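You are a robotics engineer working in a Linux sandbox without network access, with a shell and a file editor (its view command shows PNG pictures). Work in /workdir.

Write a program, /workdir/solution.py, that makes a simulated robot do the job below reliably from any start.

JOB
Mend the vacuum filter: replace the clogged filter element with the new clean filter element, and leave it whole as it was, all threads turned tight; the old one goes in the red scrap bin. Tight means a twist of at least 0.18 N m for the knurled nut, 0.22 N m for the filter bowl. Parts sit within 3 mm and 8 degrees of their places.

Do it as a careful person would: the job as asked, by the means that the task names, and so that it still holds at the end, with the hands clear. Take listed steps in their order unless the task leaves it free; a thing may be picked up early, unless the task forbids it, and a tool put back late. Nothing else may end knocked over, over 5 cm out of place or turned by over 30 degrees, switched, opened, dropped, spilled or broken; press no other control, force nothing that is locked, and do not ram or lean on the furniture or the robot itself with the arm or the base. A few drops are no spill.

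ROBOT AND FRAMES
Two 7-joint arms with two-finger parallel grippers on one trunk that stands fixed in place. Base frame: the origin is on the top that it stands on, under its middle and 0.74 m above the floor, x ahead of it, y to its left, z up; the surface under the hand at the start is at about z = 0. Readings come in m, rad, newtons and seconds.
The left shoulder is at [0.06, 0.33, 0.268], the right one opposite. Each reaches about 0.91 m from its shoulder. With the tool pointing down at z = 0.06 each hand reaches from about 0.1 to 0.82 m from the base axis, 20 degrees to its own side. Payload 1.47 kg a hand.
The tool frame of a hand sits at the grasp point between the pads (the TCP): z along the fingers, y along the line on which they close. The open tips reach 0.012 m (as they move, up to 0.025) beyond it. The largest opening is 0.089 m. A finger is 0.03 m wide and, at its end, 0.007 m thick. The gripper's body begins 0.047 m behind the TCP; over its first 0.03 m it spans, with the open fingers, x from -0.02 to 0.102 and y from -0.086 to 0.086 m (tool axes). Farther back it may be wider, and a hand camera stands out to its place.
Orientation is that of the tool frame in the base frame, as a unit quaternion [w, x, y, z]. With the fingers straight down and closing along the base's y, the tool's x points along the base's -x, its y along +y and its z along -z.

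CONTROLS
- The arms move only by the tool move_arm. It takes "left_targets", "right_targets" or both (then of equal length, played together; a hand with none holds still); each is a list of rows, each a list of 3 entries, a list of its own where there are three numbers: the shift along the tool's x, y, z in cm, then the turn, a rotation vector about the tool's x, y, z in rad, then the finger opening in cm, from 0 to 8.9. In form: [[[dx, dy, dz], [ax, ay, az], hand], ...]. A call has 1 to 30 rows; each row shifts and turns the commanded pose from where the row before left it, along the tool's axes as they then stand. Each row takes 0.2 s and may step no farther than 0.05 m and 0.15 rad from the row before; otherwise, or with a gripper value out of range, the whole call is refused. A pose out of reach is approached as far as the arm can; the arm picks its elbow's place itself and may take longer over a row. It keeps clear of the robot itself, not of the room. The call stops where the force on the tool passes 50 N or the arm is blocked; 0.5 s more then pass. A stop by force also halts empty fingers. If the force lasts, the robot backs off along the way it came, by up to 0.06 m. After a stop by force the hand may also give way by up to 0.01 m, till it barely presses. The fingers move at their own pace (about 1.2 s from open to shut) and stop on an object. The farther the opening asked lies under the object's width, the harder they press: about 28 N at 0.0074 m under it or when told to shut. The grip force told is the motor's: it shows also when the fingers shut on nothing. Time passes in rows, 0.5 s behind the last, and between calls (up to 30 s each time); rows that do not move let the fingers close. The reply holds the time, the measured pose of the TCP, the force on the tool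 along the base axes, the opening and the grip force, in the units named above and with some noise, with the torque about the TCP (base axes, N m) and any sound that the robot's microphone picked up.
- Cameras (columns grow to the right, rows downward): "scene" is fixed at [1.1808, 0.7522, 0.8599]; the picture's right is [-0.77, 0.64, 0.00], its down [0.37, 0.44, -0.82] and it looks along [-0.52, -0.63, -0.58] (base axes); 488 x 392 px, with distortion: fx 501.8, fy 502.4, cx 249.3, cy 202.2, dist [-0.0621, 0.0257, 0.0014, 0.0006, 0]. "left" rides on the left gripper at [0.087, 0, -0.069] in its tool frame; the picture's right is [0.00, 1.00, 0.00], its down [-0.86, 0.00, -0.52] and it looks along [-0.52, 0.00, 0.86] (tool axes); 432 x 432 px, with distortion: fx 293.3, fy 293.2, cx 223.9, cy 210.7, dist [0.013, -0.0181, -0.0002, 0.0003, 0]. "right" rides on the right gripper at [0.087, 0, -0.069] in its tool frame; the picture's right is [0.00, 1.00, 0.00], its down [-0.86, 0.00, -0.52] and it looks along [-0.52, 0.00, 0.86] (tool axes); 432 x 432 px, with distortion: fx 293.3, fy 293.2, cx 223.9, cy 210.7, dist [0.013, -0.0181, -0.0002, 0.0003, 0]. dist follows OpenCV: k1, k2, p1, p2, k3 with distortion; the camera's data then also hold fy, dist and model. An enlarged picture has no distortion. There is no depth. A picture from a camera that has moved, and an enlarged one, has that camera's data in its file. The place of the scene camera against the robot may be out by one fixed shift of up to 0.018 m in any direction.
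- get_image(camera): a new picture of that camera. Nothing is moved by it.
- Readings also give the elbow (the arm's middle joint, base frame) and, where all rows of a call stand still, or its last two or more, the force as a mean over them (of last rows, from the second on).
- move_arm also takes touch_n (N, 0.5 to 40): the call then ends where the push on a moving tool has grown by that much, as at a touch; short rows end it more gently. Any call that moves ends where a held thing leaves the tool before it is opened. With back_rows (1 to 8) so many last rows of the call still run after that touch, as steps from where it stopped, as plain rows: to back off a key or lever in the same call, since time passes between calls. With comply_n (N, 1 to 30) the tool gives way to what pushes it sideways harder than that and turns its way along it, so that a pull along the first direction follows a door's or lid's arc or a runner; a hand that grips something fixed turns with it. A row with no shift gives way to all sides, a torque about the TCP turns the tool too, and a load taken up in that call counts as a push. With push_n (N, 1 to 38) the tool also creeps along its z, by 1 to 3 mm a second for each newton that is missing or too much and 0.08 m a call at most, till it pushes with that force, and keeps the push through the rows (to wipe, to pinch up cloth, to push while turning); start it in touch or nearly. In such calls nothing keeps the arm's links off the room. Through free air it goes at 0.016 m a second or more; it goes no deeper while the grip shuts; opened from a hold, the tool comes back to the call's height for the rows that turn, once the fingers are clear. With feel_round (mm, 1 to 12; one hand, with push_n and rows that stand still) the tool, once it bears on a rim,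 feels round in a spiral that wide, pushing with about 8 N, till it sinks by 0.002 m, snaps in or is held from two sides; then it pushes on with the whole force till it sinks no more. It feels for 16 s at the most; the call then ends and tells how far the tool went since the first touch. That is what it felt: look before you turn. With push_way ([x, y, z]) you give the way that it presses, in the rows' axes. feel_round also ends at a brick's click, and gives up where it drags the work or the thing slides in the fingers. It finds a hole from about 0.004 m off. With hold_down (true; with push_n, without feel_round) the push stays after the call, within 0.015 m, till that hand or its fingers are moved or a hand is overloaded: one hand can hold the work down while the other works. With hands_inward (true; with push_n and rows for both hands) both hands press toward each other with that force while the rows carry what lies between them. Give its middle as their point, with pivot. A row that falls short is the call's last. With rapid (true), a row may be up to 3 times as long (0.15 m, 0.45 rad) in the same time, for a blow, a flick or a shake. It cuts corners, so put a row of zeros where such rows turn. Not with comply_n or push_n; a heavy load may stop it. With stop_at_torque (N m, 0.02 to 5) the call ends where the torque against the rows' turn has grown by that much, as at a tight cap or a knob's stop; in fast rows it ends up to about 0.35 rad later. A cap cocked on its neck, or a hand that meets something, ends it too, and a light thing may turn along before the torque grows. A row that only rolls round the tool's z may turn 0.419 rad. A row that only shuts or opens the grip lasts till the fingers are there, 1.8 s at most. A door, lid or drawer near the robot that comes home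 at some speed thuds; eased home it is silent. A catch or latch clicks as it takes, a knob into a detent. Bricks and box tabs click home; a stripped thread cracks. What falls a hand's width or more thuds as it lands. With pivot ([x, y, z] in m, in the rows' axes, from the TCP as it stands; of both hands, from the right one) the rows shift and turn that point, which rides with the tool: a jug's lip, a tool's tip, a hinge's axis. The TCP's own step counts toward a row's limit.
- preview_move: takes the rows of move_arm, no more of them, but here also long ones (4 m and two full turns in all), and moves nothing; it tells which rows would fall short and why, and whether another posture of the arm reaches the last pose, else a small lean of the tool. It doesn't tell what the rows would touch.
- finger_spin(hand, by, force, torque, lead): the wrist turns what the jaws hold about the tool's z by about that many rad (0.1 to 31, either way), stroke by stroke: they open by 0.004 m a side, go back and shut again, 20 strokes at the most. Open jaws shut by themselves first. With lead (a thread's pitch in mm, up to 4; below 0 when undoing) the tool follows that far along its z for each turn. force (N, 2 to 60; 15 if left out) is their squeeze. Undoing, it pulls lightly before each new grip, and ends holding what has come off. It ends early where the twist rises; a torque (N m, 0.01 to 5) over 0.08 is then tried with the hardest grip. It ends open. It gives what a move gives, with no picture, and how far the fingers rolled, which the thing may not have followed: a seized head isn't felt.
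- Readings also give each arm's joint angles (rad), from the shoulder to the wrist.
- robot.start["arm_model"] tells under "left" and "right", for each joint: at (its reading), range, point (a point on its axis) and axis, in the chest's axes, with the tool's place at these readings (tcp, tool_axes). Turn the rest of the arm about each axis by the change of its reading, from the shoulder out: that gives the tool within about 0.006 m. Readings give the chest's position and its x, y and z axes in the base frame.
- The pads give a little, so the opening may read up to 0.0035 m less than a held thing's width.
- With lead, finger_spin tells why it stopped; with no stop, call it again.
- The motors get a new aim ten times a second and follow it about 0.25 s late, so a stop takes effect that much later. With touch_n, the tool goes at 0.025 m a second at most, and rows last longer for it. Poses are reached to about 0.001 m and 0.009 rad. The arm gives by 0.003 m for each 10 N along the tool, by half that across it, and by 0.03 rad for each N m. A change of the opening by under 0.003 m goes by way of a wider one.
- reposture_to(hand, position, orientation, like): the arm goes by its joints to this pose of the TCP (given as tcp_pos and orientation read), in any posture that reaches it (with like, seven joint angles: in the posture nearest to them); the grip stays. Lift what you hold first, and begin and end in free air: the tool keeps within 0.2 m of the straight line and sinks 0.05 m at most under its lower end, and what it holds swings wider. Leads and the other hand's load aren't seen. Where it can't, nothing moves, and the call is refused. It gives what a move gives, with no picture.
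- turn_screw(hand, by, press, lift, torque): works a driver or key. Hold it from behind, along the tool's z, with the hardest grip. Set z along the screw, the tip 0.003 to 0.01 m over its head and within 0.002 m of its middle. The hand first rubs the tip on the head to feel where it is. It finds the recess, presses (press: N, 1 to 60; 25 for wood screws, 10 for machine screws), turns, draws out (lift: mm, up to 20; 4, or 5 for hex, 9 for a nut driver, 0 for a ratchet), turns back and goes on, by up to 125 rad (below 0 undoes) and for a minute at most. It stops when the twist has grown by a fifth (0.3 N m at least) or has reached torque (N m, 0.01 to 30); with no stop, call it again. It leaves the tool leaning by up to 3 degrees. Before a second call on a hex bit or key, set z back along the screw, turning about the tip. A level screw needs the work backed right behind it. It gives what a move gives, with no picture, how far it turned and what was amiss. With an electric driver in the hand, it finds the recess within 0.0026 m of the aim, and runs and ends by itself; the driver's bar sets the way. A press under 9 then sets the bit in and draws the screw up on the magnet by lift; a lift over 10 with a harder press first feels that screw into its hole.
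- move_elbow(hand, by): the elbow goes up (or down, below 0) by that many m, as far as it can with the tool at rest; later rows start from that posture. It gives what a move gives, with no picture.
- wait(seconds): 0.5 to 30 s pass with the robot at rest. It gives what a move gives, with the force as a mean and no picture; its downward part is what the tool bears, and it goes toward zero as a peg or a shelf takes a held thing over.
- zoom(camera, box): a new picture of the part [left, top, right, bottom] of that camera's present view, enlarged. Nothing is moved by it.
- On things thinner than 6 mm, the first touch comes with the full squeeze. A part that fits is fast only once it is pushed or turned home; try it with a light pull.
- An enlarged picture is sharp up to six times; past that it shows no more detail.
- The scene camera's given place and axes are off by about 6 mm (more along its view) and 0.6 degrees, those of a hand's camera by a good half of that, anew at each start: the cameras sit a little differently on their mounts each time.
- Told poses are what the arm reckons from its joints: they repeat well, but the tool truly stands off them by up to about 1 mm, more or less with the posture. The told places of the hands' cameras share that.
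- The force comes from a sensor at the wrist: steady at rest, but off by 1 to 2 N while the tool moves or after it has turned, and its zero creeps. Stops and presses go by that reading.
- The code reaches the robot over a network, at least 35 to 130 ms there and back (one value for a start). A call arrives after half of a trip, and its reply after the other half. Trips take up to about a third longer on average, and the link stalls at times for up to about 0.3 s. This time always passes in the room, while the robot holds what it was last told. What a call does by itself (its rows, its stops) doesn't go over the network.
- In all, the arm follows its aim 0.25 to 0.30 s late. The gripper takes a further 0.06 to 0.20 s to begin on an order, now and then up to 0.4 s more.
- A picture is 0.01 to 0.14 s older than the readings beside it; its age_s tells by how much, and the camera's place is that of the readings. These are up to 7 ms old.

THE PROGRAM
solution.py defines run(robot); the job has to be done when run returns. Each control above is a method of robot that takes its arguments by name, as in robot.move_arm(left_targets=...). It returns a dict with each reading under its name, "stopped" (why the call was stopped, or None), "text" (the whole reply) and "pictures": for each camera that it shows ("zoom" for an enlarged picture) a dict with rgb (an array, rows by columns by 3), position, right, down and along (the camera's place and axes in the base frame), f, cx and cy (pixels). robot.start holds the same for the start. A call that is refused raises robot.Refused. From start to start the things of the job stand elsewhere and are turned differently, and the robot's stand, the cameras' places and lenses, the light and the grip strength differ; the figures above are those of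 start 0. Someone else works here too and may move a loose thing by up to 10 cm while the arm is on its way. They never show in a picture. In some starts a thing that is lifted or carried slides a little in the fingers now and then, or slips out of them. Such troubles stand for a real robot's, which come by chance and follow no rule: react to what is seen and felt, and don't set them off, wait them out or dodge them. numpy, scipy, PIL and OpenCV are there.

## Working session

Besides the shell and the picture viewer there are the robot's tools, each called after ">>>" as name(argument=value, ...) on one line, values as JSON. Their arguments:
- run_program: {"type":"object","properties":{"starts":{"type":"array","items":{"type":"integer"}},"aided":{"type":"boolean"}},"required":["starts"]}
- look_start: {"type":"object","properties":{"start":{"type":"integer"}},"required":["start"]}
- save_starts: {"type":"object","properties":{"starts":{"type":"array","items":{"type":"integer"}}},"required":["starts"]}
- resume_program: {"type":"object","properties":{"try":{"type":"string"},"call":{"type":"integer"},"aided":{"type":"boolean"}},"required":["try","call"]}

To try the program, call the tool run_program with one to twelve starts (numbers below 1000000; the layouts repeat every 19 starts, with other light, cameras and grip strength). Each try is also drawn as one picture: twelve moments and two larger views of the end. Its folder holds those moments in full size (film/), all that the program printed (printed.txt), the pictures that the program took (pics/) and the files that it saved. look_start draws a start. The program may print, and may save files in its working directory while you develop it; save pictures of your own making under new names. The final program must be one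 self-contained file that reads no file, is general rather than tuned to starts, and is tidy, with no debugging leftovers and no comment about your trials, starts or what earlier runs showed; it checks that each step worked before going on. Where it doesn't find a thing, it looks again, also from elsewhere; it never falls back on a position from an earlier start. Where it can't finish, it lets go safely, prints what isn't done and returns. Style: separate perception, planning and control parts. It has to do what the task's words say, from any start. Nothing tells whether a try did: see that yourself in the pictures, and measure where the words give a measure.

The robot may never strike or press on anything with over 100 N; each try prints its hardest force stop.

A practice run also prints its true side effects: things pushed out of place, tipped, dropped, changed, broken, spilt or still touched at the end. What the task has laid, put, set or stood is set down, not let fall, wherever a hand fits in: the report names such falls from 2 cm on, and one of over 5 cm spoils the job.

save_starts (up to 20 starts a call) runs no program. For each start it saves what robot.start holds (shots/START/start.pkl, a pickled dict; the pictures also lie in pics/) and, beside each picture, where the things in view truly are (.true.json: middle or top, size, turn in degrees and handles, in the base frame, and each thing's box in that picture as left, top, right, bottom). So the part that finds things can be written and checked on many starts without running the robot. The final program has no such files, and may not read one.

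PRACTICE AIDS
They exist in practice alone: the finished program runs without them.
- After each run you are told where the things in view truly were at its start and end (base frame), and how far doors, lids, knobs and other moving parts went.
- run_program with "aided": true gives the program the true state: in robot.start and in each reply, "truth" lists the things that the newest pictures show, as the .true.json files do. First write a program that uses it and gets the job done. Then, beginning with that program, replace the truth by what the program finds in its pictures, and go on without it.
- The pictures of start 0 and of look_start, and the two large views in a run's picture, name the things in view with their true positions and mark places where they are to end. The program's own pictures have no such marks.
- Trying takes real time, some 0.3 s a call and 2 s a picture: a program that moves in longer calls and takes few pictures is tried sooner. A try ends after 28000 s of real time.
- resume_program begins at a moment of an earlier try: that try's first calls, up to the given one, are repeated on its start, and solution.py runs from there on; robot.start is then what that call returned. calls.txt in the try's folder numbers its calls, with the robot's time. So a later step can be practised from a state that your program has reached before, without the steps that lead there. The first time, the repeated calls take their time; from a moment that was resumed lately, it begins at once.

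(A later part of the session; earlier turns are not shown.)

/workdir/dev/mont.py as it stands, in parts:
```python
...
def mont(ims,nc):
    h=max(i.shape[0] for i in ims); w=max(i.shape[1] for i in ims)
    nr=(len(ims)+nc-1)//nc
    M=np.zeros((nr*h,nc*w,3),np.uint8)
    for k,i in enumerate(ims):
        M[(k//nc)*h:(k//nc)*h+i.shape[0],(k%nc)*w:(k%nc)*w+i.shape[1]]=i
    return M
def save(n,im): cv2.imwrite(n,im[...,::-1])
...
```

View /workdir/runs/052_start360/film.png

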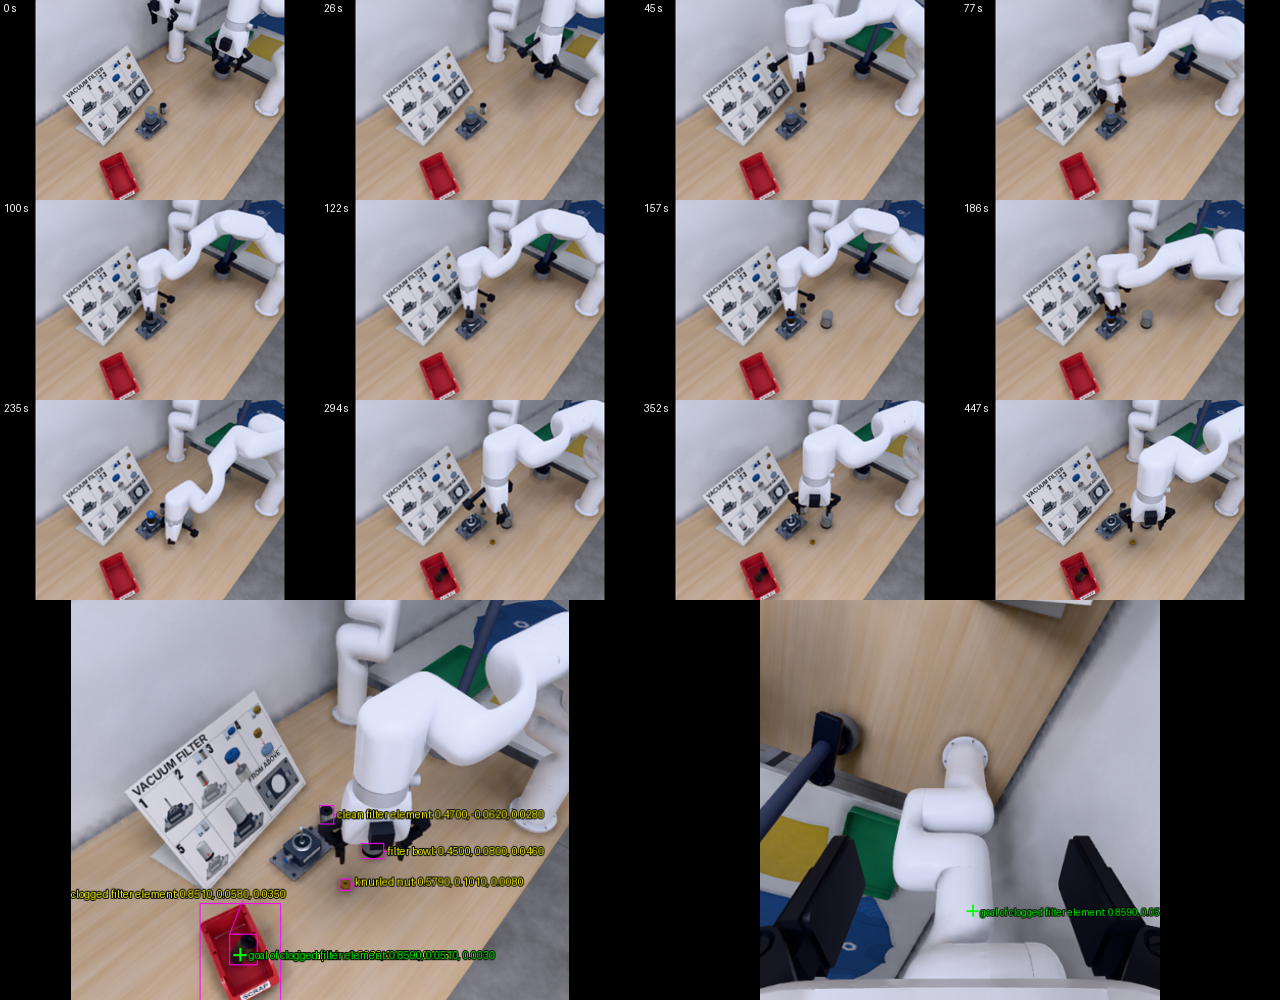

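```bash
cd /workdir; cat src/12_fine.py; grep -n "def bin_is_filled" -A16 src/10_coarse.py; grep -n "def bin_is_there" -A14 src/10_coarse.py; grep -n "BIN_" src/05_shapes.py
```

```text
def in_sight(part, lie, points, eye):
    """Whether the way from each point to the eye misses the part's own body."""
    rays = (points - lie.foot)[:, None] + np.geomspace(0.0008, 0.04, 14)[:, None] * unit(eye - points)[:, None]
    height = rays @ lie.axis
    radius = np.sqrt(abs((rays ** 2).sum(-1) - height ** 2))
    depths = [np.min([radius - inner, outer - radius, height - low, high - height], 0) for inner, outer, low, high in part.tubes]
    return np.max(depths, (0, 2)) < 0.0002


def part_edges(part, lie, eye):
    """Points on the part's visible edges, and the directions across them as the eye sees them."""
    circle = lie.circle(64)
    along = np.cross(lie.axis, circle)
    points, tangents = [], []
    for radius, height in part.rings:
        every = 1 if radius > 0.455 * part.radius else 2
        points.append(lie.point(height) + radius * circle[::every])
        tangents.append(along[::every])
    toward = eye - lie.point((eye - lie.foot) @ lie.axis)
    for _, radius, low, high in part.tubes:
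        cos = radius / np.linalg.norm(toward)
        heights = np.arange(low + 0.002, high - 0.001, 0.003)[:, None]
        for side in (1, -1) * int(cos < 0.9):
            out = cos * unit(toward) + side * np.sqrt(1 - cos ** 2) * np.cross(lie.axis, unit(toward))
            points.append(lie.point(heights) + radius * out)
            tangents.append(np.tile(lie.axis, (len(heights), 1)))
    points, tangents = np.concatenate(points), np.concatenate(tangents)
    shown = in_sight(part, lie, points, eye)
    return points[shown], unit(np.cross(tangents[shown], points[shown] - eye))


class Edges:
    """The edges in an enlarged view of a part."""

    def __init__(self, view, part, near, blur=0.0005):
        self.view, self.part = view, part
        self.pixel = float(view.project(near)[1]) / view.focal[0]
        rgb = view.rgb / 130
        grey = rgb.mean(-1, keepdims=True)
        tones = grey + 2 * (rgb - grey)
        self.sharp = cv2.GaussianBlur(tones, (0, 0), 1.0)
        soft = cv2.GaussianBlur(tones, (0, 0), max(1.0, blur / self.pixel))
        pixels = np.stack(np.meshgrid(*map(np.arange, rgb.shape[1::-1])), -1)
        steps = []
        for way in 1.6 * blur / self.pixel * heading(np.arange(8) * np.pi / 8)[:, :2]:
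            steps.append(np.linalg.norm(sample(soft, pixels + way) - sample(soft, pixels - way), axis=-1))
        self.contrast = np.array(steps) / (np.array(steps) + 0.2)    # across each of eight directions

    def pixels(self, points, shifts):
        """Flat pixel numbers of the points, a row for each shift."""
        view = self.view
        height, width = view.clear.shape
        lens = np.c_[view.axes[:2].T * view.focal + np.outer(view.axes[2], view.middle + 0.5), view.axes[2]]
        u, v, depth = np.float32((points - view.eye) @ lens).T[:, None] + np.float32(shifts @ lens).T[..., None]
        return np.int32(np.clip(v / depth, 0, height - 1)) * width + np.int32(np.clip(u / depth, 0, width - 1))

    def coloured(self, lie, shifts):
        faces = np.concatenate([lie.point(h) + r * lie.circle(16) for r, h in self.part.faces])
        return self.view.colours[self.part.colour].take(self.pixels(faces, shifts)).mean(1)

    def paleness(self, lie):
        """The pale share of the mantle's side that faces the camera."""
        out = lie.circle(48)
        out = out[np.argsort(out @ (lie.foot - self.view.eye))[:9]]
        mantle = np.concatenate([lie.point(h) + self.part.radius * out for h in np.linspace(0.2, 0.8, 7) * self.part.height])
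        return self.view.shows("pale", mantle).mean()

    def agreement(self, lie, shifts):
        """How well edges and colour agree with the lie, moved by each shift."""
        points, across = part_edges(self.part, lie, self.view.eye)
        du, dv = (self.view.project(points + 1e-4 * across)[0] - self.view.project(points)[0]).T
        layer = np.int32(np.rint(np.arctan2(dv, du) * 8 / np.pi)) % 8 * self.contrast[0].size
        return self.contrast.take(self.pixels(points, shifts) + layer).mean(1) + 0.25 * self.coloured(lie, shifts)

    def nearest(self, points, across, reach):
        """For each point the offset of the likeliest edge within reach, and its strength from 0 to 1."""
        half = int(np.ceil(reach / self.pixel)) + 2
        ticks = np.arange(-half, half + 1) * self.pixel
        along = unit(np.cross(across, points - self.view.eye))
        middle, aside, ahead = self.view.project(np.array([points, points + self.pixel * across, points + 0.0008 * along]))[0]
        pixels = middle[:, None] + (ticks / self.pixel)[:, None] * (aside - middle)[:, None]
        line = np.mean([sample(self.sharp, pixels + s * (ahead - middle)[:, None]) for s in np.linspace(-1, 1, 5)], 0)
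        step = np.linalg.norm(line[:, 2:] - line[:, :-2], axis=-1)
        before, here, after = step[:, :-2], step[:, 1:-1], step[:, 2:]
        crest = here * ((here >= before) & (here > after))
        best = np.arange(len(points)), (crest / (crest + 0.3) * np.exp(-(ticks[2:-2] / reach) ** 2)).argmax(1)
        between = 0.5 * (after - before)[best] / np.maximum((2 * here - before - after)[best], 1e-4)
        strength = crest[best] ** 2 / (crest[best] ** 2 + 0.06 ** 2)
        return ticks[2:-2][best[1]] + np.clip(between, -1, 1) * self.pixel, strength


def sample(image, pixels):
    return cv2.remap(image, np.float32(pixels), None, cv2.INTER_LINEAR, borderMode=cv2.BORDER_REPLICATE)


def search(pictures, lie, shifts):
    """The best agreement of the pictures with the lie, moved by one of the shifts, and the lie moved so."""
    score = np.mean([edges.agreement(lie, shifts) for edges in pictures], 0)
    return score.max(), lie.moved(shifts[score.argmax()])


FIXED, FREE = 1e-5, 1.0


def refine(pictures, lie, expected, slack, first_reach=0.002, frame=np.eye(3)):
    """A match from 0 to 1, and the lie fitted to the edges.

    slack tells how far it may shift along, then turn about, the frame's axes from the expected lie.
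    Of several pictures, each may be a little out of place.
    """
    part, count = pictures[0].part, len(pictures)
    slack = np.r_[slack, [0.001 if count > 1 else FIXED] * 3 * count]
    spring = np.kron(np.eye(2 + count), frame.T) * (0.001 / slack)[:, None]
    errors = np.zeros((count, 3))
    for reach in [*np.geomspace(first_reach, 0.0008, 4 + count), 0.0008, 0.0008]:
        found = []
        for edges, error, own in zip(pictures, errors, np.eye(count)):
            points, across = part_edges(part, lie.moved(error), edges.view.eye)
            found.append((np.hstack([across, np.cross(points - lie.middle(part), across), np.kron(own, across)]),
                          *edges.nearest(points, across, reach)))
        rows, offset, strength = map(np.concatenate, zip(*found))
        back = np.r_[expected.middle(part) - lie.middle(part), np.cross(lie.axis, expected.axis), -errors.ravel()]
        change = np.zeros(len(slack))
        for _ in range(3):
            weight = np.sqrt(strength / (1 + ((offset - rows @ change) / (0.3 * reach)) ** 2))
            change = np.linalg.lstsq(np.vstack([rows * weight[:, None], spring]),
                                     np.r_[offset * weight, spring @ back], rcond=None)[0]
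        lie = lie_about(part, lie.middle(part) + change[:3], Rotation.from_rotvec(change[3:6]).apply(lie.axis))
        errors += change[6:].reshape(count, 3)
    coloured = np.mean([edges.coloured(lie, error[None]) for edges, error in zip(pictures, errors)])
    return np.mean(strength * (abs(offset) < 0.0005)) * min(0.5 + 1.2 * coloured, 1), lie


def fit_near(view, part, guess, reach, unsure=0.0):
    """Match and lie of a part that lies much as guessed, within reach of that place; its height may be unsure."""
    pictures = [Edges(view, part, guess.middle(part))]
    shifts = grid((0, 0), reach, 0.001).reshape(-1, 3)
    if unsure:
        ray = unit(guess.middle(part) - view.eye)
        shifts = np.concatenate([shifts @ view.axes + depth * ray for depth in (-unsure, 0, unsure)])
    slack = [FREE, FREE, max(unsure, FIXED), FIXED, FIXED, 0.05]
    return refine(pictures, search(pictures, guess, shifts)[1], guess, slack)


def likelier(expected, other):
    """Of two fits the expected one, unless the other matches clearly better."""
    return other if other[0] > expected[0] + 0.05 else expected


def fit_on_stud(view, part, stud, height):
    """Match and lie of a part that sits on the filter, likely with its foot at about that height."""
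    guess = Lie(at(stud, height), UP)
    pictures = [Edges(view, part, guess.point(part.height))]
    shifts = np.array(list(product((-0.001, 0, 0.001), (-0.001, 0, 0.001), part.seat - height + np.arange(-0.001, 0.016, 0.0007))))
    play = FIXED if part.pitch else 0.002
    return likelier(*(refine(pictures, start, guess, [play, play, FREE, FIXED, FIXED, FIXED])
                      for start in (guess, search(pictures, guess, shifts)[1])))


def fit_held(view, part, expected, tool_axes):
    """Match and lie of a part between the fingers, where it may have slid or swung."""
    pictures = [Edges(view, part, expected.point(part.height))]
    shifts = 0.001 * np.array(list(product(range(-12, 13), [0], range(-7, 22)))) @ tool_axes.T

    def fit(guess, slide, swing):
        return refine(pictures, guess, guess, [slide, 0.001, slide, FIXED, swing, FIXED], frame=tool_axes)

    straight = likelier(fit(expected, 0.001, FIXED), fit(search(pictures, expected, shifts)[1], 0.003, FIXED))
    swung = [straight]
    for angle in (0.0, -0.15, 0.15, -0.35, 0.35, -0.55, 0.55, -0.75, 0.75):
        axis = Rotation.from_rotvec(angle * tool_axes[:, 1]).apply(expected.axis)
        match, lie = fit(search(pictures, Lie(expected.point(part.hold) - part.hold * axis, axis), shifts)[1], 0.003, FREE)
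        if lie.axis @ expected.axis < np.cos(0.035):
            swung.append((match, lie))
    return likelier(straight, best_of(swung))


def convincing(part, match):
    return match > 0.63 * part.clear_match


def fit_anyhow(views, part, middle, floor):
    """Match and lie of a part near that middle: on a floor of that height on an end or its side, or else anyhow."""
    size = max(part.radius, part.height / 2)
    step = 0.001 + 0.065 * size
    pictures = [Edges(view, part, middle, 0.45 * step) for view in views]
    level = grid((0, 0), 0.012 + 0.2 * part.height, step).reshape(-1, 3)
    spacing = 2.2 * step / size

    def guesses(lean, heights):
        """The best few lies with that lean, on the floor or with the middle at one of the heights."""
        found = []
        for way in np.linspace(0, 2 * np.pi, int(2 * np.pi * np.sin(lean) / spacing) + 1, endpoint=False):
            lie = lie_about(part, at(middle, 0), np.sin(lean) * heading(way) + np.cos(lean) * UP)
            rises = np.unique(np.maximum([0, *heights], floor - lie.bottom(part)))
            found.append(search(pictures, lie, np.concatenate([level + z * UP for z in rises])))
        return best_first(found)[:3]

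    def evidence(fit):
        """Edges found less edges missed: of two lies that match alike, the one that explains more is right."""
        return (fit[0] - 0.63 * part.clear_match) * sum(len(part_edges(part, fit[1], view.eye)[0]) for view in views)

    def best_fit(found, slack):
        return max((refine(pictures, guess, guess, slack, 1.5 * step) for _, guess in found), key=evidence)

    match, lie = best_fit([guess for lean in (0, np.pi / 2, np.pi) for guess in guesses(lean, [])],
                          [FREE, FREE, FIXED, FIXED, FIXED, FREE])
    if match < part.clear_match:
        leans = np.linspace(0, np.pi, 2 * round(np.pi / 2 / spacing) + 1)
        found = [guess for lean in leans[leans < (1.6 if part.reversible else 3.2)]
                 for guess in guesses(lean, middle[2] + np.linspace(-0.014, 0.014, 5))]
        match, lie = likelier((match, lie), best_fit(best_first(found)[:16], [FREE] * 6))
    return match * (part.pale[0] <= np.mean([edges.paleness(lie) for edges in pictures]) <= part.pale[1]), lie
194:def bin_is_filled(view, scrap_bin):
195-    """Whether the view shows something of an element's colour and size in the bin."""
196-    return view.share(OLD.colour, bin_floor(scrap_bin) + OLD.radius * UP, 0.01).max() > 0.5
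188:def bin_is_there(view, scrap_bin):
189-    """Whether the view shows red all over the place of the bin, as far as that is in sight."""
190-    points = bin_floor(scrap_bin) + np.array([0, 0.04])[:, None, None] * UP
191-    return view.shows("red", points).sum() > 4 * view.shows("wood", points).sum()
192-
193-
194-def bin_is_filled(view, scrap_bin):
195-    """Whether the view shows something of an element's colour and size in the bin."""
196-    return view.share(OLD.colour, bin_floor(scrap_bin) + OLD.radius * UP, 0.01).max() > 0.5
47:BIN_RIM, BIN_FLOOR = 0.075, 0.003
48:BIN_OUTSIDE, BIN_INSIDE = (0.051, -0.085, 0.085), (0.037, -0.047, 0.071)   # half width, front, back
49:BIN_OUTLINES = {0.0: (0.041, -0.047, 0.075), 0.04: (0.046, -0.083, 0.079), 0.073: (0.05, -0.05, 0.084)}
```

```bash
cd /workdir; ls runs/052_start360/pics | sed -n 1,200p | tr '\n' ' '; cat dev/wrap.py; cat dev/mont.py
```

```text
000_left.json 000_left.png 000_right.json 000_right.png 000_scene.json 000_scene.png 001_left.json 001_left.png 003_left.json 003_left.png 006_left.json 006_left.png 008_left.json 008_left.png 009_right.json 009_right.png 012_right.json 012_right.png 015_right.json 015_right.png 017_right.json 017_right.png 024_left.json 024_left.png 027_left.json 027_left.png 029_left.json 029_left.png 031_zoom.json 031_zoom.png 034_zoom.json 034_zoom.png 036_zoom.json 036_zoom.png 039_zoom.json 039_zoom.png 041_zoom.json 041_zoom.png 044_zoom.json 044_zoom.png 046_zoom.json 046_zoom.png 049_zoom.json 049_zoom.png 051_zoom.json 051_zoom.png 055_zoom.json 055_zoom.png 058_zoom.json 058_zoom.png 066_zoom.json 066_zoom.png 074_zoom.json 074_zoom.png 083_zoom.json 083_zoom.png 093_zoom.json 093_zoom.png 104_zoom.json 104_zoom.png 107_zoom.json 107_zoom.png 115_zoom.json 115_zoom.png 123_zoom.json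 123_zoom.png 130_zoom.json 130_zoom.png 139_zoom.json 139_zoom.png 147_zoom.json 147_zoom.png 155_zoom.json 155_zoom.png 164_zoom.json 164_zoom.png 170_zoom.json 170_zoom.png 178_zoom.json 178_zoom.png 187_zoom.json 187_zoom.png 197_left.json 197_left.png 198_zoom.json 198_zoom.png 204_left.json 204_left.png 206_left.json 206_left.png 208_left.json 208_left.png 210_zoom.json 210_zoom.png 211_zoom.json 211_zoom.png 214_zoom.json 214_zoom.png 216_zoom.json 216_zoom.png 218_zoom.json 218_zoom.png 220_zoom.json 220_zoom.png 222_zoom.json 222_zoom.png 225_zoom.json 225_zoom.png 227_zoom.json 227_zoom.png 229_left.json 229_left.png 231_left.json 231_left.png 234_left.json 234_left.png 236_zoom.json 236_zoom.png 238_zoom.json 238_zoom.png 240_zoom.json 240_zoom.png 242_zoom.json 242_zoom.png 245_zoom.json 245_zoom.png 247_zoom.json 247_zoom.png 249_zoom.json 249_zoom.png 251_zoom.json 251_zoom.png 253_zoom.json 253_zoom.png 256_left.json 256_left.png 258_left.json 258_left.png 260_left.json 260_left.png 262_zoom.json 262_zoom.png 264_zoom.json 264_zoom.png 266_zoom.json 266_zoom.png 269_zoom.json 269_zoom.png 271_zoom.json 271_zoom.png 273_zoom.json 273_zoom.png 275_zoom.json 275_zoom.png 

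# ---- development logging
import time as _time, traceback as _tb, pickle as _pk
np.set_printoptions(precision=4,suppress=True,linewidth=220)
_log=open('log.txt','w'); _rec=open('rec.pkl','wb')
_QUIET=False
def _p(*a): print(*a,file=_log,flush=True)
def _fmt(x):
    if isinstance(x,Lie): return f'Lie{np.round(x.foot*1e3,1)}{np.round(x.axis,2)}'
    if isinstance(x,Pose): return f'Pose{np.round(x.pos*1e3,1)},{x.yaw:.2f},{x.tilt:.2f}'
    if isinstance(x,Part): return x.name
    if isinstance(x,(list,tuple)): return '['+','.join(_fmt(i) for i in x[:4])+']'
    if isinstance(x,(float,np.floating)): return f'{x:.4f}'
    if isinstance(x,np.ndarray): return str(x) if x.size<7 else 'arr'
    return str(x) if isinstance(x,(str,int,bool,np.bool_,type(None))) else '.'
def _trace(owner,name,enter=False):
    f=owner[name] if isinstance(owner,dict) else getattr(owner,name)
    def g(*a,**k):
        if enter and name!='reachable': _p('>>',name,_fmt(a[1:]))
        t=_time.process_time()
        try: r=f(*a,**k)
        except Exception as e:
            if not hasattr(e,'_s'): _p('!!',name,repr(e)); e._s=1; _QUIET and 'slipped' in str(e) or print('!!',name,e)
            raise
        if not enter or r is not None: _p('  =',name,_fmt(a[1][:1] if name=='reachable' else a[1:2]),_fmt(r),f'{_time.process_time()-t:.1f}s')
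        if name=='take': _p('  = grip',_fmt(a[0].grip))
        if name=='calibrate': _p('  = stud',a[0].bench.stud,a[0].arm.eye_shift)
        return r
    if isinstance(owner,dict): owner[name]=g
    else: setattr(owner,name,g)
for _n in list(globals()):
    if _n.startswith('fit_') or _n in('find_filter','find_bin'): _trace(globals(),_n)
for _n in('suspects',): _trace(Bench,_n)
_trace(Arm,'take',True)
for _n,_f in list(vars(Job).items()):
    if callable(_f) and _n not in('__init__','steps','way_to','over','grip_pose','middle_yaw','see_fitted','see_held','see_loose','withdraw','look_round','look_over','turn_round','look_about','approach','travel','let_go','attempt','choose_arm','use','regrip'): _trace(Job,_n,True)
class _Proxy:
    def __init__(s,r): s._r=r; s.Refused=r.Refused; s.start={k:v for k,v in r.start.items() if k!='truth'}; s._n=0; s._T={}
    def __getattr__(s,name):
        def f(**k):
            s._n+=1
            try: r=getattr(s._r,name)(**k)
            except s.Refused as e: _pk.dump((s._n,name,k,str(e)),_rec); _p('   ',s._n,name,'REFUSED',e); raise
            _pk.dump((s._n,name,k,r),_rec); _rec.flush()
            side=k.get('hand') or ('left' if 'left_targets' in k else 'right')
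            o={a:b for a,b in k.items() if 'targets' not in a}
            if name=='preview_move':
                if 'every row is in reach' not in r: _p('   ',s._n,'preview',r['text'][:200].replace('\n',' '))
            elif side+'_tcp_pos' in r:
                g=lambda n:r[side+'_'+n]
                ex={a[:14]:(b[:150] if isinstance(b,str) else b) for a,b in r.items() if not a.startswith(('left','right','chest','stopped in','stops so','hardest press','stopped ('))  and a not in('text','pictures','truth','time_s') and b is not None}
                if 'stopped' in ex: ex['stopped']=ex['stopped'].replace('stopped in row ','').split('; the commanded')[0].replace('the force on the tool changed by as much as was asked','touch').replace('the torque grew by the amount asked','torque')
                _p('   ',s._n,r['time_s'],side[0],name[:11],len(k.get(side+'_targets',[])),o or '',np.round(np.array(g('tcp_pos'))*1e3,1),'F',g('wrist_force'),'Tz',g('torque')[2],'gap',g('finger_gap'),g('finger_force'),'q',np.round(g('joint angles'),1),'el',round(float((np.array(g('elbow'))-SHOULDERS[side])@heading(bearing(side,np.array(g('tcp_pos')))+np.pi/2)),2),ex or '')
            else: _p('   ',s._n,name,o)
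            for t in r.get('truth',[]):
                if 'centre' in t:
                    v=(t['centre'],t['tilt'])
                    if s._T.get(t['name'])!=v: _p('        T',t['name'],t['centre'],'tilt',t['tilt'],'yaw',t['yaw'],t['foot_top_z'])
                    s._T[t['name']]=v
            return {a:b for a,b in r.items() if a!='truth'}
        return f
_run=run
def run(robot):
    _pk.dump((0,'start',{},robot.start),_rec)
    try: _run(_Proxy(robot))
    except Exception:
        _p(_tb.format_exc()); print(_tb.format_exc()[-100:])
_bif=bin_is_filled
def bin_is_filled(view,b):
    _p('  = filled',view.share(OLD.colour, bin_floor(b) + OLD.radius * UP, 0.01).max()); return _bif(view,b)
import pickle,numpy as np,cv2
def mont(ims,nc):
    h=max(i.shape[0] for i in ims); w=max(i.shape[1] for i in ims)
    nr=(len(ims)+nc-1)//nc
    M=np.zeros((nr*h,nc*w,3),np.uint8)
    for k,i in enumerate(ims):
        M[(k//nc)*h:(k//nc)*h+i.shape[0],(k%nc)*w:(k%nc)*w+i.shape[1]]=i
    return M
def save(n,im): cv2.imwrite(n,im[...,::-1])
if __name__=='__main__':
    for g in range(5):
        ims=[]
        for s in range(g*4,min(19,g*4+4)):
            p=pickle.load(open(f'shots/{s}/start.pkl','rb'))
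            for c in ('scene','right','left'):
                im=p['pictures'][c]['rgb'].copy()
                cv2.putText(im,f'{s} {c}',(5,20),0,0.6,(0,255,0),2)
                ims.append(im)
        save(f'dev/m{g}.png',mont(ims,3))
```

```bash
cd /workdir; python3 -c "
import sys; sys.path.insert(0,'dev')
from mont import *
P='runs/052_start360/pics/'
ims=[cv2.resize(cv2.imread(P+n+'.png')[...,::-1],(400,400)) for n in ('198_zoom','204_left','206_left','208_left','210_zoom','211_zoom')]
save('dev/m.png',mont(ims,3))"; sed -n 1,60p src/05_shapes.py; sed -n 1,100p src/10_coarse.py
```

```text
# ======================================================================== shapes

@dataclass(frozen=True)
class Part:
    """A round part of the filter. Heights on it count from its foot."""
    name: str
    colour: str
    radius: float
    height: float
    seat: float         # height of its foot over the table when it is fitted
    hold: float         # height on it for the middle of the pads
    tubes: tuple        # its body: inner radius, outer radius, lower end, upper end
    rings: tuple        # its circular edges: radius, height
    faces: tuple        # circles on which its colour shows: radius, height
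    pitch: float = 0.0
    travel: float = 0.0  # length of its thread
    tight: float = 0.0   # least twist in N m
    reversible: bool = False
    short: bool = True   # whether the fingers can span its length
    pale: tuple = (0.0, 1.0)    # least and greatest share of its mantle that looks pale
    clear_match: float = 0.8    # share of its edges that shows in a good picture


BOWL = Part("filter bowl", "drab", 0.0278, 0.092, 0.042, 0.07,
            tubes=((0.025, 0.0278, 0.0, 0.0159), (0.0275, 0.0275, 0.016, 0.09), (0.0245, 0.0245, 0.016, 0.085)),
            rings=((0.0278, 0.0), (0.0278, 0.0159), (0.0261, 0.0908), (0.0239, 0.0853)),
            faces=((0.02, 0.005), (0.02, 0.05), (0.02, 0.09)),
            pitch=0.002, travel=0.006, tight=0.22, short=False, clear_match=0.6)
NUT = Part("knurled nut", "gold", 0.0126, 0.016, 0.106, 0.0135,
           tubes=((0.004, 0.0126, 0.0048, 0.015), (0.004, 0.012, 0.004, 0.016), (0.004, 0.006, 0.0, 0.005)),
           rings=((0.012, 0.016), (0.0126, 0.015), (0.0126, 0.0048), (0.0042, 0.016), (0.0035, 0.015),
                  (0.0118, 0.004), (0.006, 0.004), (0.0058, 0.0), (0.004, 0.0)),
           faces=((0.007, 0.016), (0.011, 0.016), (0.005, 0.001)), pitch=0.001, travel=0.0055, tight=0.18)
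CAP = Part("baffle cap", "blue", 0.02035, 0.012, 0.094, 0.0135,
           tubes=((0.0178, 0.02035, 0.0, 0.011), (0.004, 0.019, 0.004, 0.0115)),
           rings=((0.02035, 0.011), (0.02035, 0.0), (0.0043, 0.012), (0.02035, 0.004),
                  (0.0178, 0.0), (0.0178, 0.004), (0.004, 0.004)),
           faces=((0.009, 0.012), (0.018, 0.012), (0.018, 0.002)))
NEW = Part("clean element", "drab", 0.01705, 0.056, 0.042, 0.045,
           tubes=((0.0077, 0.0168, 0.0, 0.056),),
           rings=((0.01705, 0.056), (0.01705, 0.0535), (0.01705, 0.0), (0.0077, 0.056), (0.0077, 0.0)),
           faces=((0.01, 0.056), (0.015, 0.056)), reversible=True, pale=(0.12, 1.0))
OLD = replace(NEW, name="clogged element", pale=(0.0, 0.3))

STUD_TOP = 0.113
BIN_RIM, BIN_FLOOR = 0.075, 0.003
BIN_OUTSIDE, BIN_INSIDE = (0.051, -0.085, 0.085), (0.037, -0.047, 0.071)   # half width, front, back
BIN_OUTLINES = {0.0: (0.041, -0.047, 0.075), 0.04: (0.046, -0.083, 0.079), 0.073: (0.05, -0.05, 0.084)}
LEAFLET, LEAFLET_TOP, LEAFLET_LEAN = (0.21, -0.097, 0.097), 0.27, 0.49

SHOULDERS = {"left": np.array([0.06, 0.33, 0.268]), "right": np.array([0.06, -0.33, 0.268])}
ROBOT_POSTS = [((0.0, 0.0), 0.05, 0.12), ((0.04, 0.0), 0.035, 0.12), ((-0.05, 0.0), 0.05, 0.5),    # middle, radius, height
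               *((shoulder, *size) for shoulder in SHOULDERS.values() for size in ((0.07, 0.1), (0.045, 0.35)))]
OTHER = {"left": "right", "right": "left"}
HOME_AHEAD = 0.39   # with its hand this far ahead, an arm keeps its elbow over its own foot
WIDE_OPEN = 0.089
CAMERA = np.array([0.087, 0.0, -0.069])
PAD, TIP = 0.013, 0.025     # middle of the pads and end of the fingers, beyond the TCP


# ======================================================================== perception

WOOD = np.array([188.0, 160.0, 130.0])   # the table's colour to a camera without a cast


class View:
    """A picture with its camera, and its pixels sorted by colour against the wooden table."""

    def __init__(self, picture, shift=0.0, hidden=(), gains=1.0):
        self.rgb = np.float32(np.asarray(picture["rgb"]) * gains)
        self.eye = np.array(picture["position"]) + shift
        self.axes = np.array([picture[k] for k in ("right", "down", "along")], float)
        self.focal = np.array([picture["f"], picture.get("fy", picture["f"])])
        self.middle = np.array([picture["cx"], picture["cy"]])
        self.dist = picture.get("dist")
        self.clear = np.ones(self.rgb.shape[:2], np.uint8)
        for corners in hidden:
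            cv2.fillConvexPoly(self.clear, cv2.convexHull(self.project(corners)[0].astype(np.int32)), 0)

    def project(self, points):
        """Pixels and depths of points."""
        local = (points - self.eye) @ self.axes.T
        depth = np.maximum(local[..., 2], 1e-3)
        flat = local[..., :2] / depth[..., None]
        if self.dist is not None:
            r2 = np.minimum((flat ** 2).sum(-1, keepdims=True), 1.3)
            flat = flat * (1 + self.dist[0] * r2 + self.dist[1] * r2 ** 2)
        return flat * self.focal + self.middle, depth

    def within(self, mask, points):
        """Whether each point is in sight and on the mask."""
        height, width = self.clear.shape
        u, v = np.moveaxis(np.rint(self.project(points)[0]).astype(int), -1, 0)
        inside = (u >= 0) & (u < width) & (v >= 0) & (v < height)
        u, v = np.clip(u, 0, width - 1), np.clip(v, 0, height - 1)
        return inside & (mask[v, u] * self.clear[v, u] > 0)

    def sees(self, points):
        return self.within(self.clear, points)

    def shows(self, colour, points):
        return self.within(self.colours[colour], points)

    @cached_property
    def colours(self):
        rgb = cv2.GaussianBlur(self.rgb, (0, 0), 0.8)
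        r, g, b = np.moveaxis(np.log(rgb + 12), -1, 0)
        warm = r - b
        yellow = 2 * g - r - b - 0.3 * (warm - 0.2)
        light = rgb.mean(-1)
        woody = (warm > 0.2) & (warm < 0.6) & (abs(yellow) < 0.07) & (light > 70)
        wood_warm, wood_light = 0.35, 170.0
        if woody.mean() > 0.04:
            wood_warm, wood_light = np.median(warm[woody]), np.median(light[woody])
            yellow = yellow - np.median(yellow[woody])
        red = (yellow < -0.22) & (warm > 0) & (rgb[..., 0] > 0.25 * wood_light)
        blue = (warm < wood_warm - 0.75) & (rgb[..., 2] > 0.5 * wood_light)
        dark = (light < 0.45 * wood_light) & ~red & ~blue
        wood = (warm > 0.65 * wood_warm - 0.02) & (warm < wood_warm + 0.35) & (abs(yellow + 0.02) < 0.08) & ~dark
        gold = (yellow > 0.08) & (warm > 0.45 * wood_warm) & (rgb[..., 0] > 0.45 * wood_light)
        return {"wood": wood, "red": red, "blue": blue, "dark": dark, "gold": gold, "ground": wood | red,
                "drab": ~(wood | red | blue | gold), "pale": rgb[..., 2] > 0.27 * wood_light}

    def share(self, colour, points, radius):
        """How much of a square of that half width round each point has the colour."""
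        pixels, depth = self.project(points)
        half = (radius * self.focal[0] / depth)[..., None]
        size = self.clear.shape[::-1]
        u0, v0 = np.moveaxis(np.clip(np.rint(pixels - half), 0, size).astype(int), -1, 0)
        u1, v1 = np.moveaxis(np.clip(np.rint(pixels + half) + 1, 0, size).astype(int), -1, 0)
        hits, seen = (t[v1, u1] - t[v0, u1] - t[v1, u0] + t[v0, u0]
                      for t in (cv2.integral(self.colours[colour] * self.clear), cv2.integral(self.clear)))
        return hits / np.maximum(seen, 1)

    def spot(self, colour, points, radius):
        """How much each point looks like the middle of a lone spot of that colour and radius."""
        return self.share(colour, points, 0.7 * radius) - self.share(colour, points, 2.4 * radius)


def balance(views):
    """Take the colour cast out of one camera's views, whose widespread warm colour is wood. Gives the gains for that."""
    colours = 1 + np.vstack([cv2.resize(view.rgb, (20, 20), interpolation=cv2.INTER_AREA).reshape(-1, 3) for view in views])
    tints = np.log(colours) - 0.9 * np.log(colours).mean(1, keepdims=True)
    alike = (np.linalg.norm(tints[:, None] - tints, axis=-1) < 0.045) & (colours.min(1) > 0.4 * colours.mean())
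    share = alike.mean(1)
    wood = np.median(colours[alike[np.argmax((share - 0.1 * share.max()) * (colours[:, 1] / colours[:, 2]) ** 10)]], 0)
    gains = WOOD / WOOD.mean() * wood.mean() / wood
    for view in views:
        view.rgb *= gains
    return gains


def agreed(views, points, score):
    """The mean score over the views that show each point; few views count for less."""
    seen = [view.sees(points) for view in views]
    return sum(s * score(view) for s, view in zip(seen, views)) / (sum(seen) + 1.0)


def peaks(points, score, least, count):
```

View /workdir/dev/m.png

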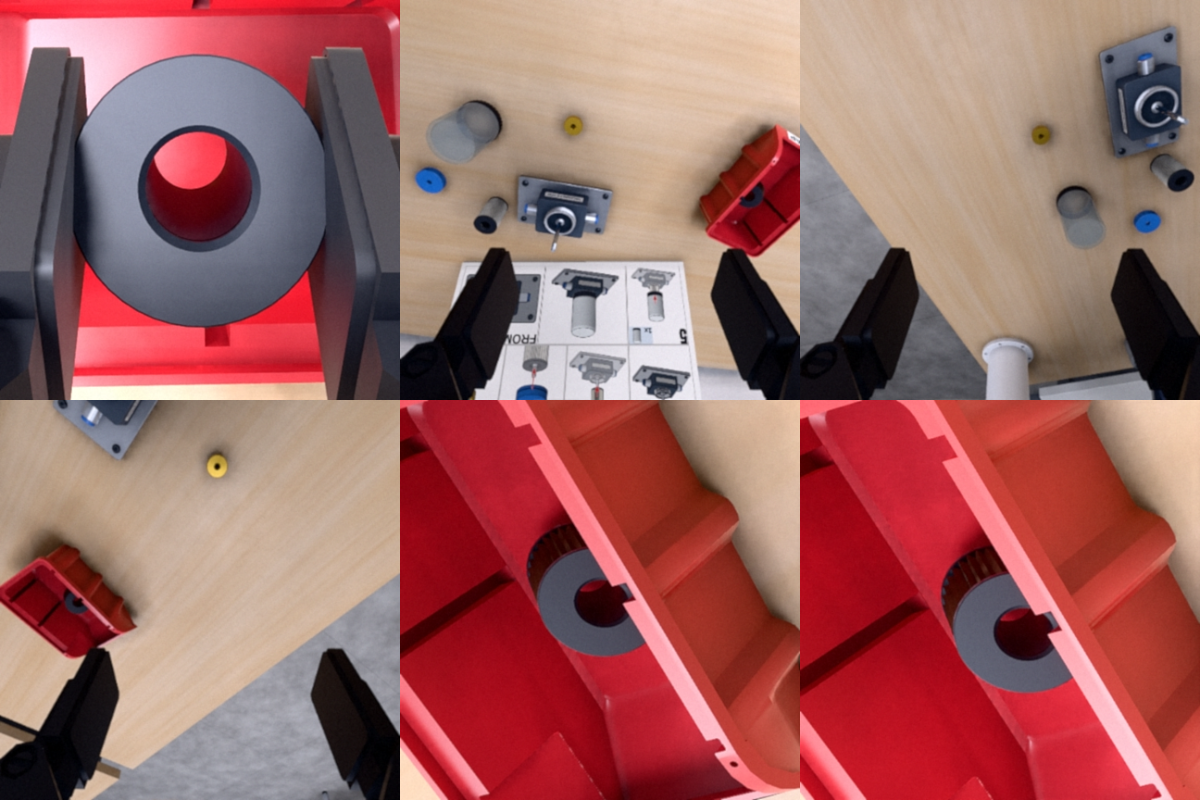

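```bash
cd /workdir; cat dev/p312.py; cat dev/ed.py; cat dev/abuse.py; grep -n "= stud" runs/052_start360/log.txt; sed -n 195,206p runs/052_start360/calls.txt | cut -c1-200; sed -n 172,196p src/10_coarse.py
```

```text
def run(robot):
    px=_Proxy(robot); now=px.start; f=open('/workdir/runs/047_start312/rec.pkl','rb'); px.start=last=_pk.load(f)[3]
    job=Job(px); views={'left':[],'right':[]}
    while True:
        n,name,k,r=_pk.load(f)
        if name=='zoom': break
        if name=='get_image':
            a=job.arms[k['camera']]; a.reading=last; views[a.side].append(View(r['pictures'][a.side],0,finger_corners(.089)@a.axes.T+a.place))
        elif isinstance(r,dict) and 'left_tcp_pos' in r: last=r
    for s,a in job.arms.items(): a.reading=now; a.adopt_measured(); a.gains=balance(views[s])
    job.arms['left'].parked=True; job.arm=job.arms['right']; job.main='right'; job.arm.eye_shift=np.array([-.0002,-.0004,-.004])
    b=job.bench=Bench(views['left']+views['right'],np.array([.2389,-.0206,0])); b.fitted=[]
    b.note(CAP,Lie(np.array([.313,-.188,0]),UP)); b.note(NUT,Lie(np.array([.273,-.231,0]),UP)); b.note(OLD,Lie(np.array([.238,.157,.003]),UP))
    b.lose(NEW,np.array([.2085,-.0842,.1]))
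    try: job.locate(NEW); job.attempt(partial(job.install,NEW)); print('fitted')
    except Exception: _p(_tb.format_exc()); print(_tb.format_exc()[-300:])
import glob
def sub(old,new,count=1):
    hits=[(f,open(f).read()) for f in sorted(glob.glob('/workdir/src/*.py'))]
    hits=[(f,s) for f,s in hits if old in s]
    assert len(hits)==1 and hits[0][1].count(old)==count,(old[:60],[(f,s.count(old)) for f,s in hits])
    open(hits[0][0],'w').write(hits[0][1].replace(old,new))
def between(a,b,new):
    hits=[(f,open(f).read()) for f in sorted(glob.glob('/workdir/src/*.py'))]
    hits=[(f,s) for f,s in hits if a in s]
    assert len(hits)==1 and hits[0][1].count(a)==1,a
    f,s=hits[0]; i=s.index(a); j=s.index(b,i+1) if b else len(s)
    open(f,'w').write(s[:i]+new+s[j:])


# ---- development: injected drops
_rng=np.random.default_rng(); _drops={}; _PDROP=0.8; _MAXDROP=1; _PARTS=(BOWL,NUT,CAP,NEW,OLD); _step=[0]; _due=[None]; _live=[False]
_move=Arm.move; _rows=Arm.rows; _take=Arm.take
def _tk(s,part,lie):
    if not s.part:
        _due[0]=_rng.uniform(0.03,0.3) if part in _PARTS and _drops.get((_step[0],part),0)<_MAXDROP and _rng.random()<_PDROP else None
    _take(s,part,lie)
def _mv(s,*goals,**k):
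    _live[0]=True
    try: return _move(s,*goals,**k)
    finally: _live[0]=False
def _rw(s,poses,gap):
    rows=_rows(s,poses,gap)
    if _live[0] and s.part and _due[0] is not None:
        for k,r in enumerate(rows):
            _due[0]-=np.linalg.norm(r[0])/100
            if _due[0]<0:
                _due[0]=None; k=max(k-2,0); key=(_step[0],s.part); _drops[key]=_drops.get(key,0)+1
                rows+= [[[0,0,0],[0,0,0],rows[-1][2]] for _ in range(min(30-len(rows),max(0,k+8-len(rows))))]
                for r in rows[k:k+5]: r[2]=round(200*s.part.radius+0.5,2)
                _p('!! INJECT',s.part.name,k,len(rows)); break
    return rows
Arm.move=_mv; Arm.rows=_rw; Arm.take=_tk
_att=Job.attempt
def _attempt(s,step): _step[0]+=1; return _att(s,step)
Job.attempt=_attempt
_TN={BOWL:'filter bowl',NUT:'knurled nut',CAP:'baffle cap',NEW:'clean filter element',OLD:'clogged filter element'}
_sus=Bench.suspects; _px=[None]; _ds=open('ds.pkl','wb'); _loc=Job.locate; _nf=[0]
def _suspects(s,views,part,tried=()):
    r=_sus(s,views,part,tried); T=_px[0] and _px[0]._T.get(_TN[part])
    if T:
        e=[int(1e3*apart(p,np.array(T[0]))) for p in r]; _p('## suspects',part.name,T,e)
        _pk.dump(('wide',part.name,T,[{k:v for k,v in vars(w).items() if k!='colours'} for w in views],s.lost[part],s.stud),_ds); _ds.flush()
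        if T[0][2]<-0.1: raise RuntimeError('on the floor')
    return r
def _locate(s,*a):
    try: return _loc(s,*a)
    except Trouble as t:
        if 'not to be found' in str(t): raise RuntimeError('not found') from None
        raise
_fa=fit_anyhow
def fit_anyhow(views,part,middle,floor):
    m,lie=_fa(views,part,middle,floor); T=_px[0]._T.get(_TN[part])
    if T:
        _pk.dump(('zoom',part.name,T,[{k:v for k,v in vars(w).items() if k!='colours'} for w in views],middle,floor),_ds); _ds.flush()
        _p(f'## fit {part.name} {m:.2f} err {np.round((lie.middle(part)-T[0])*1e3)} tilt {np.degrees(np.arccos(np.clip(lie.axis[2],-1,1))):.0f} true {T[1]}')
    return m,lie
_ini=Job.__init__
def _init(s,robot): _px[0]=robot; _ini(s,robot)
Job.__init__=_init; Bench.suspects=_suspects; Job.locate=_locate; TRIES=6; _QUIET=True
42:  = stud [ 0.575 -0.045  0.   ] [ 0.0039 -0.0039 -0.0019]
55:  = stud [ 0.5792 -0.0401  0.    ] [ 0.0041 -0.0035 -0.0026]
195 348.9 s reposture_to
196 349.0 s get_image
197 352.3 s reposture_to
198 352.5 s get_image
199 355.3 s move_arm
200 355.4 s zoom
201 359.4 s reposture_to
202 359.6 s zoom
203 362.1 s reposture_to
204 362.3 s zoom
205 368.4 s move_arm
206 368.6 s zoom
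def find_leaflet(cells, bare, stud):
    """Middle and yaw of the leaflet's stand, which faces the filter, from the patch of table that it hides; or None."""
    hidden = np.where(bare, -1.0, table_top(bare))
    found = best_of([(0.4, None), match_outlines(cells, [hidden], [LEAFLET])])[1]
    if found and (stud - found[0]) @ about_z(found[1])[:, 1] > 0:
        return found[0], found[1] + np.pi
    return found


def bin_floor(scrap_bin):
    """Points all over the floor of the bin."""
    middle, yaw = scrap_bin
    local = grid((0, 0), 0.08, 0.005)
    return local[outside_box(local, BIN_INSIDE) < -0.005] @ about_z(yaw).T + middle


def bin_is_there(view, scrap_bin):
    """Whether the view shows red all over the place of the bin, as far as that is in sight."""
    points = bin_floor(scrap_bin) + np.array([0, 0.04])[:, None, None] * UP
    return view.shows("red", points).sum() > 4 * view.shows("wood", points).sum()


def bin_is_filled(view, scrap_bin):
    """Whether the view shows something of an element's colour and size in the bin."""
    return view.share(OLD.colour, bin_floor(scrap_bin) + OLD.radius * UP, 0.01).max() > 0.5
```

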